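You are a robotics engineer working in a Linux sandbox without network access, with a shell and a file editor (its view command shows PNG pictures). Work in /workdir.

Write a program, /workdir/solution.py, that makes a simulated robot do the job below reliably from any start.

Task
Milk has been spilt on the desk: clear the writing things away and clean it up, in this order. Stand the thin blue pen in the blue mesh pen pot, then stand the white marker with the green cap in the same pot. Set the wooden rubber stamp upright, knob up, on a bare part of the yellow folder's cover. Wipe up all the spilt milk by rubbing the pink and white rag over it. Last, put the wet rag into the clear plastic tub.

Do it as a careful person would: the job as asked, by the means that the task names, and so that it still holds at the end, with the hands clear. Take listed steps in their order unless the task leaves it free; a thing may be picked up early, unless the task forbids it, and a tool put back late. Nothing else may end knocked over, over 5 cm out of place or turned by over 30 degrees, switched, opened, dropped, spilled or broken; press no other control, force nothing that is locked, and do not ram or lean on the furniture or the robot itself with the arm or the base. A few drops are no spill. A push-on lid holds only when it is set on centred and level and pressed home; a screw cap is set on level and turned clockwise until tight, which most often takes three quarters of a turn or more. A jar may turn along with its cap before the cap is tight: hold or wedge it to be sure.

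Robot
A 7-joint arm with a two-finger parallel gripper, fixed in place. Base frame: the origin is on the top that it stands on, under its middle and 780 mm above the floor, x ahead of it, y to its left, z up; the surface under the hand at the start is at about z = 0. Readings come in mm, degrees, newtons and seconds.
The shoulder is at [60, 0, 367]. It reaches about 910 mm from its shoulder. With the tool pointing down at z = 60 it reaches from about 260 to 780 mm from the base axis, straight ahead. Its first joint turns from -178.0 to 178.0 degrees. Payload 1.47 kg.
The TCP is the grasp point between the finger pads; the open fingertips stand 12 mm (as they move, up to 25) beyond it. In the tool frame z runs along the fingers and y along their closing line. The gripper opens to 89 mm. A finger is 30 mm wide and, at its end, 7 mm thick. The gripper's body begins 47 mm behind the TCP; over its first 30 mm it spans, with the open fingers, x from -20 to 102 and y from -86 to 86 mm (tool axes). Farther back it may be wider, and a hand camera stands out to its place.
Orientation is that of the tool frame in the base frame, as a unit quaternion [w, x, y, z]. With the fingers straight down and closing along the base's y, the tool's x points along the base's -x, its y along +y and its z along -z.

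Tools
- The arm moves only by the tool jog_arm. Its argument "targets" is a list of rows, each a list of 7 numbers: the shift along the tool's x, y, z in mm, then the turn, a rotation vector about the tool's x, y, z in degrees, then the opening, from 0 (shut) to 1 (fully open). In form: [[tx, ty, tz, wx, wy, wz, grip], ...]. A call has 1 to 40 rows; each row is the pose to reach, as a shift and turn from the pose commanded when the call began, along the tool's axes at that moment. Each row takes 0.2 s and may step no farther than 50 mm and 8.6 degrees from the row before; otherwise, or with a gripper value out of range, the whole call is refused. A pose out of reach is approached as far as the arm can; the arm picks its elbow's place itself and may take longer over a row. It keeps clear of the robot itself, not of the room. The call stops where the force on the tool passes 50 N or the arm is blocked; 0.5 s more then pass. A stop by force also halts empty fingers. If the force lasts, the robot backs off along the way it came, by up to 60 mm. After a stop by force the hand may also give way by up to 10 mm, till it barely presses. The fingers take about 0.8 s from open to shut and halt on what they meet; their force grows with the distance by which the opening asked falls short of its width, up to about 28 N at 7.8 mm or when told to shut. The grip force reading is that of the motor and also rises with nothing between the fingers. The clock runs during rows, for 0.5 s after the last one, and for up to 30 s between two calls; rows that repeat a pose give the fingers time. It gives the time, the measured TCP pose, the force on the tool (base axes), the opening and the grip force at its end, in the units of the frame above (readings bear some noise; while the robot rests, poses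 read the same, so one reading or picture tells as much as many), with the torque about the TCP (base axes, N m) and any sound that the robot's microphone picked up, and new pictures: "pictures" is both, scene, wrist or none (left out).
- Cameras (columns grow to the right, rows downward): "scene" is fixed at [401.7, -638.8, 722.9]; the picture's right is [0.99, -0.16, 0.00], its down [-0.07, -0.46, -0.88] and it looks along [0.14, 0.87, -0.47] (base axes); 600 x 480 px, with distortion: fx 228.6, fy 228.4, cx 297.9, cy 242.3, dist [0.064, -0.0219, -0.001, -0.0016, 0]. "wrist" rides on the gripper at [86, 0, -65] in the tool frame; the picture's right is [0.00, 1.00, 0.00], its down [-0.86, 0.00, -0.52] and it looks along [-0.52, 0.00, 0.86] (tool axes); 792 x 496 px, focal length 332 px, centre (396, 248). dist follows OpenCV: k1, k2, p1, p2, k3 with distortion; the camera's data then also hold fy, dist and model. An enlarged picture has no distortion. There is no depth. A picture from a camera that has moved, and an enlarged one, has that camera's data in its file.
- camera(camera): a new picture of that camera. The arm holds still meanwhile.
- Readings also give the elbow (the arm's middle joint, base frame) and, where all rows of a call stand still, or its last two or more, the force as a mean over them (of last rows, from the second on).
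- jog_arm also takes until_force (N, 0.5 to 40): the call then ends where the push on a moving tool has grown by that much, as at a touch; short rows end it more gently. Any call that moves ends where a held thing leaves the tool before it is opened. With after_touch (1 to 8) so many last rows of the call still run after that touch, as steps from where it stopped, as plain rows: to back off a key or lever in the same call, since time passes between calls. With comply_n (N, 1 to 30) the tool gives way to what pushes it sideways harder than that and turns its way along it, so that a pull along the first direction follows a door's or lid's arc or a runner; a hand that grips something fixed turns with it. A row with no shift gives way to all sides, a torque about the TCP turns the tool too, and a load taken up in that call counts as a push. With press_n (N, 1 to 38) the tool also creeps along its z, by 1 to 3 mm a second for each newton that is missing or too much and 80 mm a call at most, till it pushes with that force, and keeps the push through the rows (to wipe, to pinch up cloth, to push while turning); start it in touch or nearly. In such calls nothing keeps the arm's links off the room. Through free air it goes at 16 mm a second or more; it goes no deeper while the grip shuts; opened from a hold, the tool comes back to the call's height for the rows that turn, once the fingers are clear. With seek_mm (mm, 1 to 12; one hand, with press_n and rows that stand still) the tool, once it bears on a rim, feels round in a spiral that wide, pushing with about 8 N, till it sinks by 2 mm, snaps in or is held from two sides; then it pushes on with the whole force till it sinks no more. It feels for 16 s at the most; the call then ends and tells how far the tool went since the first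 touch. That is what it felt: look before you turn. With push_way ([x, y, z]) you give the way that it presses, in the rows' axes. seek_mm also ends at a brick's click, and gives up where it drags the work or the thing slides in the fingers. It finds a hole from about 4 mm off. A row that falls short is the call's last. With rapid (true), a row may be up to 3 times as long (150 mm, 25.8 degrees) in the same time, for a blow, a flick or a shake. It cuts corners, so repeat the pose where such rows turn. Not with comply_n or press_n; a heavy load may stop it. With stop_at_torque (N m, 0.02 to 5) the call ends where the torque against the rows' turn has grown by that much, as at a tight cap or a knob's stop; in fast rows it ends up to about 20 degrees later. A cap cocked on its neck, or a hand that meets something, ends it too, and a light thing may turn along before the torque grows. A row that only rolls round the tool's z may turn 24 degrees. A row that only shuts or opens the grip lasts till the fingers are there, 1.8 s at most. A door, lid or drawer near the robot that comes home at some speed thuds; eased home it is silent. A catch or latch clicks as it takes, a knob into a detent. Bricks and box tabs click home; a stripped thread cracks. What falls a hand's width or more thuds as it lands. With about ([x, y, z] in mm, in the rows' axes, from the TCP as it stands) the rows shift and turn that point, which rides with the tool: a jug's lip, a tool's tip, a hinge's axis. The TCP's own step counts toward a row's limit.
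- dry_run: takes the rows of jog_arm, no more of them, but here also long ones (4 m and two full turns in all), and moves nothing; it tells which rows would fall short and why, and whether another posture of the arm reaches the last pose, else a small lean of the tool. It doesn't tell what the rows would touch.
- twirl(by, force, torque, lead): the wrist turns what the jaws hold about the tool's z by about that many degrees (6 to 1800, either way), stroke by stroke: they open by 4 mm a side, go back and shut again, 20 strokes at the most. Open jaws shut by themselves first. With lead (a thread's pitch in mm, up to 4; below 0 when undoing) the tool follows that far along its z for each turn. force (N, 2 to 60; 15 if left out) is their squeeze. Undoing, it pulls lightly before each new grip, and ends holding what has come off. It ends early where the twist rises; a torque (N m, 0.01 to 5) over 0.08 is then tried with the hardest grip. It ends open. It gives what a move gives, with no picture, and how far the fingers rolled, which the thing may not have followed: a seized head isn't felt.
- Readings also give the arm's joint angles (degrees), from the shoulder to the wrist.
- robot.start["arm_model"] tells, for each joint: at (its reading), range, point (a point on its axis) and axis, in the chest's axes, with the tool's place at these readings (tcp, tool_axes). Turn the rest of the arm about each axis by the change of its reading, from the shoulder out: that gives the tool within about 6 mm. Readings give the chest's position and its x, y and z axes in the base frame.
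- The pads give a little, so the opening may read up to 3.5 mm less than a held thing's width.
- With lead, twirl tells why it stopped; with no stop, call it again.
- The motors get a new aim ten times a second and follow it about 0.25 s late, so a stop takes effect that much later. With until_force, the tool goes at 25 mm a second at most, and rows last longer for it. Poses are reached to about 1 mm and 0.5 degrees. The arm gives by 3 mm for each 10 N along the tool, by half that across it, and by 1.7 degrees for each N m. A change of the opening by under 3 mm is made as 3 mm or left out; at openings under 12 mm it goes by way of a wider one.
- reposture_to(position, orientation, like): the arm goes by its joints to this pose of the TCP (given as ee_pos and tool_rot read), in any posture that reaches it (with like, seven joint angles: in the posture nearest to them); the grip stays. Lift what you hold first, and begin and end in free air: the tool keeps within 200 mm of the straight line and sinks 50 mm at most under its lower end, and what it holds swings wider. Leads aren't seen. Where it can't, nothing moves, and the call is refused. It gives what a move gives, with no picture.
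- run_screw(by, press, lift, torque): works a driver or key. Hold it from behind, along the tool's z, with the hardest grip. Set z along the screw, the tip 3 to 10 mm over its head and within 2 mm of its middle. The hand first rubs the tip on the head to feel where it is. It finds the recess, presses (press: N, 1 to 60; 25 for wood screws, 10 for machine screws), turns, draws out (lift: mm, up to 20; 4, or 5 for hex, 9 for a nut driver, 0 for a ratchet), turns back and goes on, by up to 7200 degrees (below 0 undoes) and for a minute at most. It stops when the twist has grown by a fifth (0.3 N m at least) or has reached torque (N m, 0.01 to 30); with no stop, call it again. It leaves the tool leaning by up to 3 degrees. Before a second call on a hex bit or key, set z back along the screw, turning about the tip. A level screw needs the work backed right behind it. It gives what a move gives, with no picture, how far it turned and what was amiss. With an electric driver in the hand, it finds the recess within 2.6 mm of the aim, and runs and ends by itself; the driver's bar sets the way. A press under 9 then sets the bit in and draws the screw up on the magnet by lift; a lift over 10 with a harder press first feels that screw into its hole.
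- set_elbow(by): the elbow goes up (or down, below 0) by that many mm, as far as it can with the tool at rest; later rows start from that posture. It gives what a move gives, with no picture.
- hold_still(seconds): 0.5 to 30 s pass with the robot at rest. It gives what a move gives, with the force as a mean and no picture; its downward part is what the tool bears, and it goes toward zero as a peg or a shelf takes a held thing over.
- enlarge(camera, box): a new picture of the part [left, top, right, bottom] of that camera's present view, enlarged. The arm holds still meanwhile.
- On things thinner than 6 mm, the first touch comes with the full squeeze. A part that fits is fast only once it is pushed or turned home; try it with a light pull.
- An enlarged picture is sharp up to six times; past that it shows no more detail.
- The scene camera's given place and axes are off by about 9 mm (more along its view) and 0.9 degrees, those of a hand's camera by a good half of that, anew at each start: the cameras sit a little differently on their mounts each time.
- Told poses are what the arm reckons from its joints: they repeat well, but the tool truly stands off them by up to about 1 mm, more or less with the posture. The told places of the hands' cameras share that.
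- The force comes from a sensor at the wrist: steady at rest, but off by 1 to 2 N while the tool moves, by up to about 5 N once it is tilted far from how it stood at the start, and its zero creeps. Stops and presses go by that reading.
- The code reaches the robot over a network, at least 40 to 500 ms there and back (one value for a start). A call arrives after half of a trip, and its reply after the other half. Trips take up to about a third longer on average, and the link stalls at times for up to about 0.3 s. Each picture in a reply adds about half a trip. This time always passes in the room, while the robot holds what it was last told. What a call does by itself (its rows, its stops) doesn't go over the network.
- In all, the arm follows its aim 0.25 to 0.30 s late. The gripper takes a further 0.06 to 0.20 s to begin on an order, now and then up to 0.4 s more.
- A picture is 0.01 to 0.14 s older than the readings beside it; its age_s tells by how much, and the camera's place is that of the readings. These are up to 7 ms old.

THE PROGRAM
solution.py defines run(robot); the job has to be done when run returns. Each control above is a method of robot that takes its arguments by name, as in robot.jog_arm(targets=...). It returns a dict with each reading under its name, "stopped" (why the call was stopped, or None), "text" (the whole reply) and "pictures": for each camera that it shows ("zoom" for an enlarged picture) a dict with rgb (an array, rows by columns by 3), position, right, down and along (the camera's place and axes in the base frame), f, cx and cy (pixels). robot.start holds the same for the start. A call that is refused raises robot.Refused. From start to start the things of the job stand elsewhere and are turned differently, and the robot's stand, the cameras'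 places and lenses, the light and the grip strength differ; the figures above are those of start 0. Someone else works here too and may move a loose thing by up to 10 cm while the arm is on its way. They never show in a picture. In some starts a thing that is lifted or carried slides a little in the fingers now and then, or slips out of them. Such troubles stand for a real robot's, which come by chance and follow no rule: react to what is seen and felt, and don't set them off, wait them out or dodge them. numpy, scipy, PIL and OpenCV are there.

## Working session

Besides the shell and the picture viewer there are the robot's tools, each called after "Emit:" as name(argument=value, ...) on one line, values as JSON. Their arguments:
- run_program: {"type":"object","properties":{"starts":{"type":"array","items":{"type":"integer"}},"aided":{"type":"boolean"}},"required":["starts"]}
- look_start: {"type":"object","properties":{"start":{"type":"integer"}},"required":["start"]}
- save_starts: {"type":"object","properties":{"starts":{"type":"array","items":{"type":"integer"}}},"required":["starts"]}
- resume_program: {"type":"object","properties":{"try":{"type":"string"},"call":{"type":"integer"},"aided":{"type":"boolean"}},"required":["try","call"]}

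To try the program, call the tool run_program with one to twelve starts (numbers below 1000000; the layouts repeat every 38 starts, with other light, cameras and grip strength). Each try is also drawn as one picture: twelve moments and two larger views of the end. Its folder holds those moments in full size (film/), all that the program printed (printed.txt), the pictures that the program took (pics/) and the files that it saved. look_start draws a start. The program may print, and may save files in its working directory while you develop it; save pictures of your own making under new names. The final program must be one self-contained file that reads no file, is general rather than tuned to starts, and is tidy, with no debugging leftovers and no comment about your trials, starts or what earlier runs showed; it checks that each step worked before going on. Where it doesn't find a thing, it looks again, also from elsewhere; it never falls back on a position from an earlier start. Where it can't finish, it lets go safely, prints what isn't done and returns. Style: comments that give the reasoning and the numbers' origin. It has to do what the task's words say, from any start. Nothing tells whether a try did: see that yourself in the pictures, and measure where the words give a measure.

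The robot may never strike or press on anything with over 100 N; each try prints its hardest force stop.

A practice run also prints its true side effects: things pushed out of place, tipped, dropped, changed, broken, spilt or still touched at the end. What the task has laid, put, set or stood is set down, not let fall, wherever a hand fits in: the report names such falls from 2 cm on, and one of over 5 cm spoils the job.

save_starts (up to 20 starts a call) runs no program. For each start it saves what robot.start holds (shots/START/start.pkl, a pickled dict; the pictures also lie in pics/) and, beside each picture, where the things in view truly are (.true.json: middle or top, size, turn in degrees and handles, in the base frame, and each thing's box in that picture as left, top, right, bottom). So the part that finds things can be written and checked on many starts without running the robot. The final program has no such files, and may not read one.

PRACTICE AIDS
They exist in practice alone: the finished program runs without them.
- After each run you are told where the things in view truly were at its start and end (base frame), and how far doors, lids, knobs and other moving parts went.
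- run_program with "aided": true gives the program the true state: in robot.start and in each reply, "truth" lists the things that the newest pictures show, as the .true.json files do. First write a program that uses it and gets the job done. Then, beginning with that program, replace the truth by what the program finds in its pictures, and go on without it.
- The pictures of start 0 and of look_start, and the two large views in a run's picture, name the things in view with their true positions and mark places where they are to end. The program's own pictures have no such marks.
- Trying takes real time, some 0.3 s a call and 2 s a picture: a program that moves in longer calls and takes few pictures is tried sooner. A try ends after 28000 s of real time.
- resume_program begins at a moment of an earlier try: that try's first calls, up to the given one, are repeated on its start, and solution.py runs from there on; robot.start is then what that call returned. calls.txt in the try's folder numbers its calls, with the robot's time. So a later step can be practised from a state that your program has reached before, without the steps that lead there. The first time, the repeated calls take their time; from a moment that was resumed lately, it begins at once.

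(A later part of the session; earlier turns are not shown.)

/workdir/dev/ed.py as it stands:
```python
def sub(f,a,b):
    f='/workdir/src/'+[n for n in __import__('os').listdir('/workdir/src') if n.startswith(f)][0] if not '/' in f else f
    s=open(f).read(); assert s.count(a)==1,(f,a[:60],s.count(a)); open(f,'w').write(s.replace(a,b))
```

```bash
cd /workdir && cat dev/build.sh && dev/build.sh && python dev/tidy.py; wc -l solution.py; md5sum solution.py bak/solution_v3.py; diff bak/solution_v3.py solution.py
```

```text
#!/bin/bash
# build solution.py from the parts, plus optional dev add-ons
cd /workdir && cat src/p*.py "$@" > solution.py && python3 -m py_compile solution.py && wc -l solution.py
2389 solution.py
unused arg into_tub rag
unused arg into_tub grip
unused arg rag_aside rag
unused arg rag_aside grip
2390 lines; Counter()
2341         """Tries a step until it has been seen to work; tells whether it did.
2389 solution.py
67a3a46b8661ad43959ce28136edb8d5  solution.py
1a7228dfc1e7015747814a3e7b7352eb  bak/solution_v3.py
624,626c624,625
<             if self.clearance(self.waypoints(path, 12), solids).min() >= enough:
<                 if not self.can_follow(path + [plan.pose], solids, 15):
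<                     break
---
>             if self.clearance(self.waypoints(path, 12), solids).min() >= enough \
>                     and self.can_follow(path + [plan.pose], solids, 15):
911a911
>     rolls = np.arange(0.0, 360, 15)      # the turns about its axis at which it can lie
965c965
<     half, height = np.array([80.0, 55.0]), 60.0
---
>     half, height, floor = np.array([80.0, 55.0]), 60.0, 4.0
994c994,995
<     holds, slants, best_slant, rise = [(knob, 0)], np.arange(0, 71, 10), 30, 40.0
---
>     holds, slants, best_slant = [(knob, 0), (50, 8)], np.arange(0, 121, 10), 30
>     rise, rolls = 40.0, np.array([90.0, 270.0])
1385c1386
<         """Upright or on its side, on the desk or on the cover."""
---
>         """Upright or on its side, on the desk, in the tub or on the cover."""
1390a1392,1393
>             if TUB in self.poses:
>                 knobs[TUB.beyond_rim(self.poses[TUB], knobs) < 0] += TUB.floor * UP
1596c1599,1603
<     """A thing lies or stands on the freest part of the desk, with both fingers equally low."""
---
>     """A thing lies or stands on the freest part of the desk, with both fingers equally low.
> 
>     A stamp that can't be stood as it is held is laid for a more slanting grip. That puts the
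>     wrist 200 mm out beyond its knob; the arm is nimblest with the wrist 420 mm from its base.
>     """
1598a1606,1607
>     lying = yaws(30)[:, None] @ turn([0, 1, 0], 90.0) @ turn(UP, thing.rolls)
>     goals, cost = spread(spots + thing.radius * UP, lying.reshape(-1, 3, 3)), 0
1600,1603c1609,1612
<         goals = spread(spots, yaws(30))
<     else:
<         lying = yaws(30)[:, None] @ turn([0, 1, 0], 90.0) @ yaws(15)
<         goals = spread(spots + thing.radius * UP, lying.reshape(-1, 3, 3))
---
>         goals = shifted(goals, -thing.knob * goals.rot[:, :, 2])
>         goals = Pose(*map(np.concatenate, zip(goals, spread(spots, yaws(30)))))
>         wrists = level(goals.pos + (thing.knob + 200) * goals.rot[:, :, 2])
>         cost = (goals.rot[:, 2, 2] < 0.5) * (15 + np.abs(length(wrists) - 420) / 30)
1605c1614
<     cost = 10 * np.abs(tools[:, 2, 1]) + 3 * (1 + tools[:, 2, 2])
---
>     cost = cost + 10 * np.abs(tools[:, 2, 1]) + 3 * (1 + tools[:, 2, 2])
1618c1627
<     cost = np.repeat(tightness(margin, 28) + 0.3 * (spots[:, 2] - spots[:, 2].min()), 18)
---
>     cost = np.repeat(tightness(margin, 28) + spots[:, 2] - spots[:, 2].min(), 18)
1977a1987
>         self.misfits = 0        # how often it has failed to touch down since it was taken
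2033c2043
<         self.held, self.arm.load, self.arm.limp = None, NO_LOAD, False
---
>         self.held, self.misfits, self.arm.load, self.arm.limp = None, 0, NO_LOAD, False
2047c2057
<             """One view lacks depth: the axis stays between the pads, small changes are likelier."""
---
>             """One view lacks depth. The axis stays in the pads, near its old slant or plumb."""
2050c2060,2062
<             change = np.abs(seen_from_thing[:, 2] - place) + angle_between(local.rot[..., 2], axis)
---
>             hanging = angle_between(poses.rot[..., 2], math.copysign(1, place) * UP)
>             change = np.abs(seen_from_thing[:, 2] - place) \
>                 + np.minimum(angle_between(local.rot[..., 2], axis), hanging)
2054c2066
<         swing, along = combinations(np.arange(-66.0, 67, 2), np.arange(-reach, reach + 1, 4))
---
>         swing, along = combinations(np.arange(-100.0, 101, 2), np.arange(-reach, reach + 1, 4))
2072,2073c2084,2085
<         scene, choices = self.scene, []
<         for margin, cost in ((22, 0.0), (13, 1.5)):
---
>         scene, least, choice, detour = self.scene, np.inf, None, 20
>         for margin, narrowness in ((22, 0.0), (13, 1.5)):
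2076c2088,2090
<             for plan in options[:3]:
---
>             for number, plan in enumerate(options[:12]):
>                 if number >= 3 and least < detour:
>                     break
2078c2092
<                 for put_down, detour in ((destination, 0), (aside, 20)):
---
>                 for put_down, cost in ((destination, narrowness), (aside, narrowness + detour)):
2080a2095,2097
>                     cost += plan.cost + 0.5 * ends[0].cost if ends else np.inf
>                     if cost < least:
>                         least, choice = cost, (plan, opening)
2082,2083d2098
<                         choices.append((cost + detour + plan.cost + 0.5 * ends[0].cost,
<                                         plan, opening))
2085c2100
<             if choices and min(choice[0] for choice in choices) < 5:
---
>             if least < 5:
2087c2102
<         if not choices:
---
>         if choice is None:
2089c2104
<         return min(choices, key=lambda choice: choice[0])[1:]
---
>         return choice
2182,2183c2197,2202
<     def put(self, destination, target=None):
<         opening = 2 * self.held.radius + 20
---
>     def put(self, destination, target):
>         """Sets the held thing down. If that fails twice, it may sit otherwise than is believed."""
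>         thing, opening = self.held, 2 * self.held.radius + 20
>         if self.misfits >= 2:
>             self.set_aside()
>             raise Trouble(f"the {thing.name} has to be taken anew")
2186c2205,2206
<             raise self.barred(pose, f"the {self.held.name} doesn't touch down where it should")
---
>             self.misfits += 1
>             raise self.barred(pose, f"the {thing.name} doesn't touch down where it should")
2320c2340
<     def persist(self, step, attempts=8):
---
>     def persist(self, step, attempts=10):
2338c2358
<         """Empties the hand onto the free desk."""
---
>         """Empties the hand onto the free desk, which it feels for: the load may have shifted."""
2342c2362,2364
<             self.put(aside)
---
>             opening = 2 * self.held.radius + 20
>             self.arm.touch_down(self.bring_over(aside, None, opening), 35)
>             self.release(None, opening, 70)
```

```bash
cd /workdir && sed -n 895,1030p solution.py; sed -n 2065,2110p solution.py
```

```text
def yaws(step, span=360):
    return turn(UP, np.arange(0.0, span, step))


def oblong(half_x, half_y, count):
    """Points along the straight parts of a rectangle's four sides, and their outward normals."""
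    normals = np.repeat(circle(4), count, 0)
    along = np.cross(UP, normals) * np.tile(np.linspace(-0.75, 0.75, count), 4)[:, None]
    return (normals + along) * [half_x, half_y, 0], normals


class Stick:
    """A pen or marker. Its z runs from the end that should stand uppermost to the other one."""
    sure = 0.55                          # the least score that is taken for a sighting
    slants, best_slant = np.arange(40, 101, 10), 58      # between the fingers and its lower end
    rise = 118.0                         # it comes down from 20 mm over the pot's rim
    rolls = np.arange(0.0, 360, 15)      # the turns about its axis at which it can lie

    def __init__(self, name, half, radius, bands, holds, pot_allowance):
        self.name, self.half, self.radius = name, half, radius
        self.pot_allowance = pot_allowance      # makes up for the contrast that is lost in the pot
        self.bands = bands      # colour, from, to, weight
        # Place along z, and its cost: near an end, for the pot is deep; the middle if need be.
        self.holds = holds + [(place, 15) for place in (-23, -8, 8, 23)]
        self.colour, begin, end, _ = bands[0]
        self.coloured = np.linspace(begin + 20, end - 20, 3)
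        self.spheres = np.array([(0, 0, z, radius)
                                 for z in np.linspace(radius - half, half - radius, 15)])

    def ends(self, pose):
        """Both ends, the lower one first."""
        reach = self.half * pose.rot[:, 2] * math.copysign(1, pose.rot[2, 2])
        return pose.pos - reach, pose.pos + reach

    def solid(self, pose):
        return rod(*self.ends(pose), self.radius + 1)

    def edges(self, eye):
        front = unit(level(eye))[:, None]
        side = np.cross(UP, front)
        for colour, begin, end, weight in self.bands:
            count = max(2, round((end - begin) / 8))
            middle = np.linspace(begin + 3, end - 3, count).repeat(2)[:, None] * UP
            outward = side * np.resize([1, -1], 2 * count)[:, None]
            yield edge(colour, 0.75 * weight, middle + self.radius * outward, outward,
                       [2, 2, 3.5, 3.5])
            ends = np.tile([begin, end], 3)[:, None] * UP + 0.8 * self.radius * front
            yield edge(colour, 0.25 * weight, ends, np.tile([-1, 1], 3)[:, None] * UP,
                       [1.5, 1.5, 3, 3, 6, 6])


class Pot:
    """The mesh is nearly clear; its solid floor and its rim show."""
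    name, sure = "pot", 0.42
    radius, height, floor = 40.0, 98.0, 2.0

    def solid(self, pose):
        return wall(lambda p: length(level(p - pose.pos)) - self.radius + 1, self.height)

    def edges(self, eye):
        outward = circle(24)
        yield edge("blue", 0.4, self.radius * outward + self.floor * UP, outward, [3, 6, 12])
        rim = (self.radius - 1) * outward + (self.height - 3) * UP
        across = unit(np.cross(np.cross(UP, outward), eye[:, None] - rim))
        yield Edge("blue", 0.6, rim, rim + np.resize([5, 7, -6], 24)[:, None] * across)


class Tub:
    """Its long side is its x. The floor shows best; the rim where no wall lies behind it."""
    name, sure = "tub", 0.3
    half, height, floor = np.array([80.0, 55.0]), 60.0, 4.0

    def beyond_rim(self, pose, points):
        return outside(np.abs((points - pose.pos) @ pose.rot[:, :2]) - self.half)

    def solid(self, pose):
        return wall(lambda p: self.beyond_rim(pose, p) + 2, self.height)

    def edges(self, eye):
        floor, outward = oblong(*(self.half - 6), 8)
        yield edge("lilac", 0.6, floor, outward, [3, 6, 12, 20])
        rim = oblong(*self.half, 8)[0] + self.height * UP
        facing = dot(eye[:, None] - rim, outward - 0.1 * UP) > 0
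        yield edge("lilac", 0.4, np.where(facing, floor, rim), outward, [2, 4, 8])


class Folder:
    """The yellow cover, on a sloping stack. Its x is its long side; x and y lead off the robot."""
    name, half = "folder", np.array([175.0, 124.5])

    def solid(self, pose):
        # The blue folders under it stand out by up to 50 mm toward the robot.
        return block(pose.pos + pose.rot @ [3, -25, -28], pose.rot, np.array([182, 150, 30]))


class Stamp:
    """Its origin is the middle of its sole, its x the sole's long side. It is held by its knob."""
    name, sure = "stamp", 0.5
    half, knob, radius = np.array([31.0, 16.0, 10.5]), 62.0, 15.5
    holds, slants, best_slant = [(knob, 0), (50, 8)], np.arange(0, 121, 10), 30
    rise, rolls = 40.0, np.array([90.0, 270.0])
    spheres = np.array([(0, 0, knob, radius)]
                       + [(x, y, 10, 10) for x in (-22, 0, 22) for y in (-7, 7)])

    def solid(self, pose):
        body = block(pose.pos + self.half[2] * pose.rot[:, 2], pose.rot, self.half)
        handle = rod(pose.pos, pose.pos + self.knob * pose.rot[:, 2], self.radius + 1)
        return lambda p: np.minimum(body(p), handle(p))

    def edges(self, eye):
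        """On the cloth's orange it shows by a fine outline alone, round a knob without pattern."""
        towards, knob = unit(eye - self.knob * UP), self.knob * UP
        outward = circle(20) @ frame(towards, np.cross(towards, UP + 1e-3)).mT
        yield edge("wood", 0.45, knob + self.radius * outward, outward, [1.3], faint=True)
        yield edge("wood", -0.25, knob + 0.6 * self.radius * outward, outward, [1.3], faint=True)
        yield edge("raised wood", 0.1, knob + self.radius * outward, outward, [3, 7])
        # The block's outline is made of two of the four rounded edges along each axis.
        axes, signs, shares = combinations(range(3), [1, -1], [-0.7, 0, 0.7])
        along = np.eye(3)[axes]
        outward = signs[:, None] * unit(np.cross(along, eye[:, None]))
        rim = (np.sign(outward) + shares[:, None] * along + UP) * (self.half - 1.6)
        yield edge("wood", 0.25, rim, outward, [1.3], faint=True)
        core = np.vstack([knob + 10 * circle(8), np.outer([25, 35, 45, 53, 61, 70], UP),
                          np.stack(combinations([-24, -10, 10, 24], [-9, 9], 16), -1)])
        yield Edge("raised wood", 0.3, core, None)


class Rag:
    """A pinched fold holds the fingers 3.6 mm apart; the rest hangs 145 mm below their tips."""
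    name, radius, rise = "rag", 1.0, 185.0
    spheres = np.array([(0, 0, -80, 45), (0, 0, -125, 45.0)])
    hull = np.vstack([radius * circle(8) + z * UP
                      for radius, z in ((22, 8), (60, -70), (60, -155))])


PEN = Stick("pen", 71, 4.8, [("blue", -62, 20, 0.65), ("dark", 20, 53, 0.35)],
        reach = 24 if thing is STAMP else 60
        swing, along = combinations(np.arange(-100.0, 101, 2), np.arange(-reach, reach + 1, 4))
        turns = turn([0, 1, 0], swing)
        starts = Pose(pinched + apply(turns, np.outer(along - place, axis)), turns @ grip.rot)
        found = fit(thing, compose(tool, starts), views,
                    freedoms([[2], [0.7], [2]] * tool.rot.T, [2 * tool.rot[:, 1]]), doubt=doubt)
        # It has to beat the unchanged grip clearly, given the cameras' remaining error of 2 mm.
        now, errors = compose(tool, grip), np.stack(combinations(*[[-2, 0, 2]] * 3), -1)
        unchanged = score(thing, spread(now.pos + errors, now.rot[None]), views).max()
        if found.score > max(unchanged + 0.13, thing.sure - 0.15):
            self.hold(thing, compose(invert(tool), found.pose))

    # Pen, marker and stamp

    def choose_grip(self, thing, destination):
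        """The grip that is best for both taking the thing and putting it down; and its opening.

        From a tight spot it may first have to be laid aside, by whatever grip there is room for.
        """
        scene, least, choice, detour = self.scene, np.inf, None, 20
        for margin, narrowness in ((22, 0.0), (13, 1.5)):
            opening = 2 * thing.radius + margin
            options = plans(scene, grips(scene, thing, opening), HOVER, self.arm.joints)
            for number, plan in enumerate(options[:12]):
                if number >= 3 and least < detour:
                    break
                grip = compose(invert(plan.pose), scene.poses[thing])
                for put_down, cost in ((destination, narrowness), (aside, narrowness + detour)):
                    ends = plans(scene, put_down(scene, thing, grip, opening), thing.rise,
                                 plan.joints, 90)
                    cost += plan.cost + 0.5 * ends[0].cost if ends else np.inf
                    if cost < least:
                        least, choice = cost, (plan, opening)
                    if ends:
                        break
            if least < 5:
                break
        if choice is None:
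            raise Trouble(f"the {thing.name} can't be reached")
        return choice

    def still_good(self, plan, candidates):
        """The plan's pose as a fresh look has it; None if that is blocked now or far off."""
        if plan.index >= len(candidates.cost):
            return None
        pose = pick(candidates.poses, plan.index)
```

```bash
cd /workdir && python - <<'EOF'
import sys
sys.path.insert(0,'/workdir/dev')
from ed import sub
sub('p4', """    holds, slants, best_slant = [(knob, 0), (50, 8)], np.arange(0, 121, 10), 30
""", """    # As for the sticks: place along z and its cost. The knob's middle is best; its neck will do.
    holds, slants, best_slant = [(knob, 0), (50, 8)], np.arange(0, 121, 10), 30
""")
sub('p8', """        From a tight spot it may first have to be laid aside, by whatever grip there is room for.
""", """        From a tight spot it may first have to be laid aside, by whatever grip there is room for.
        That detour costs more than the poorest hold (15), so it is only made where it has to be.
""")
EOF
dev/build.sh && python dev/tidy.py && cp solution.py bak/solution_v4.py && cp -r src bak/src11 && md5sum solution.py && grep -n "open(\|pickle\|truth\|imwrite\|\.save(" solution.py
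```

```text
2391 solution.py
unused arg into_tub rag
unused arg into_tub grip
unused arg rag_aside rag
unused arg rag_aside grip
2392 lines; Counter()
2343         """Tries a step until it has been seen to work; tells whether it did.
64d04bd96b4abcd7bc7ea7a9a0e3d60f  solution.py
```

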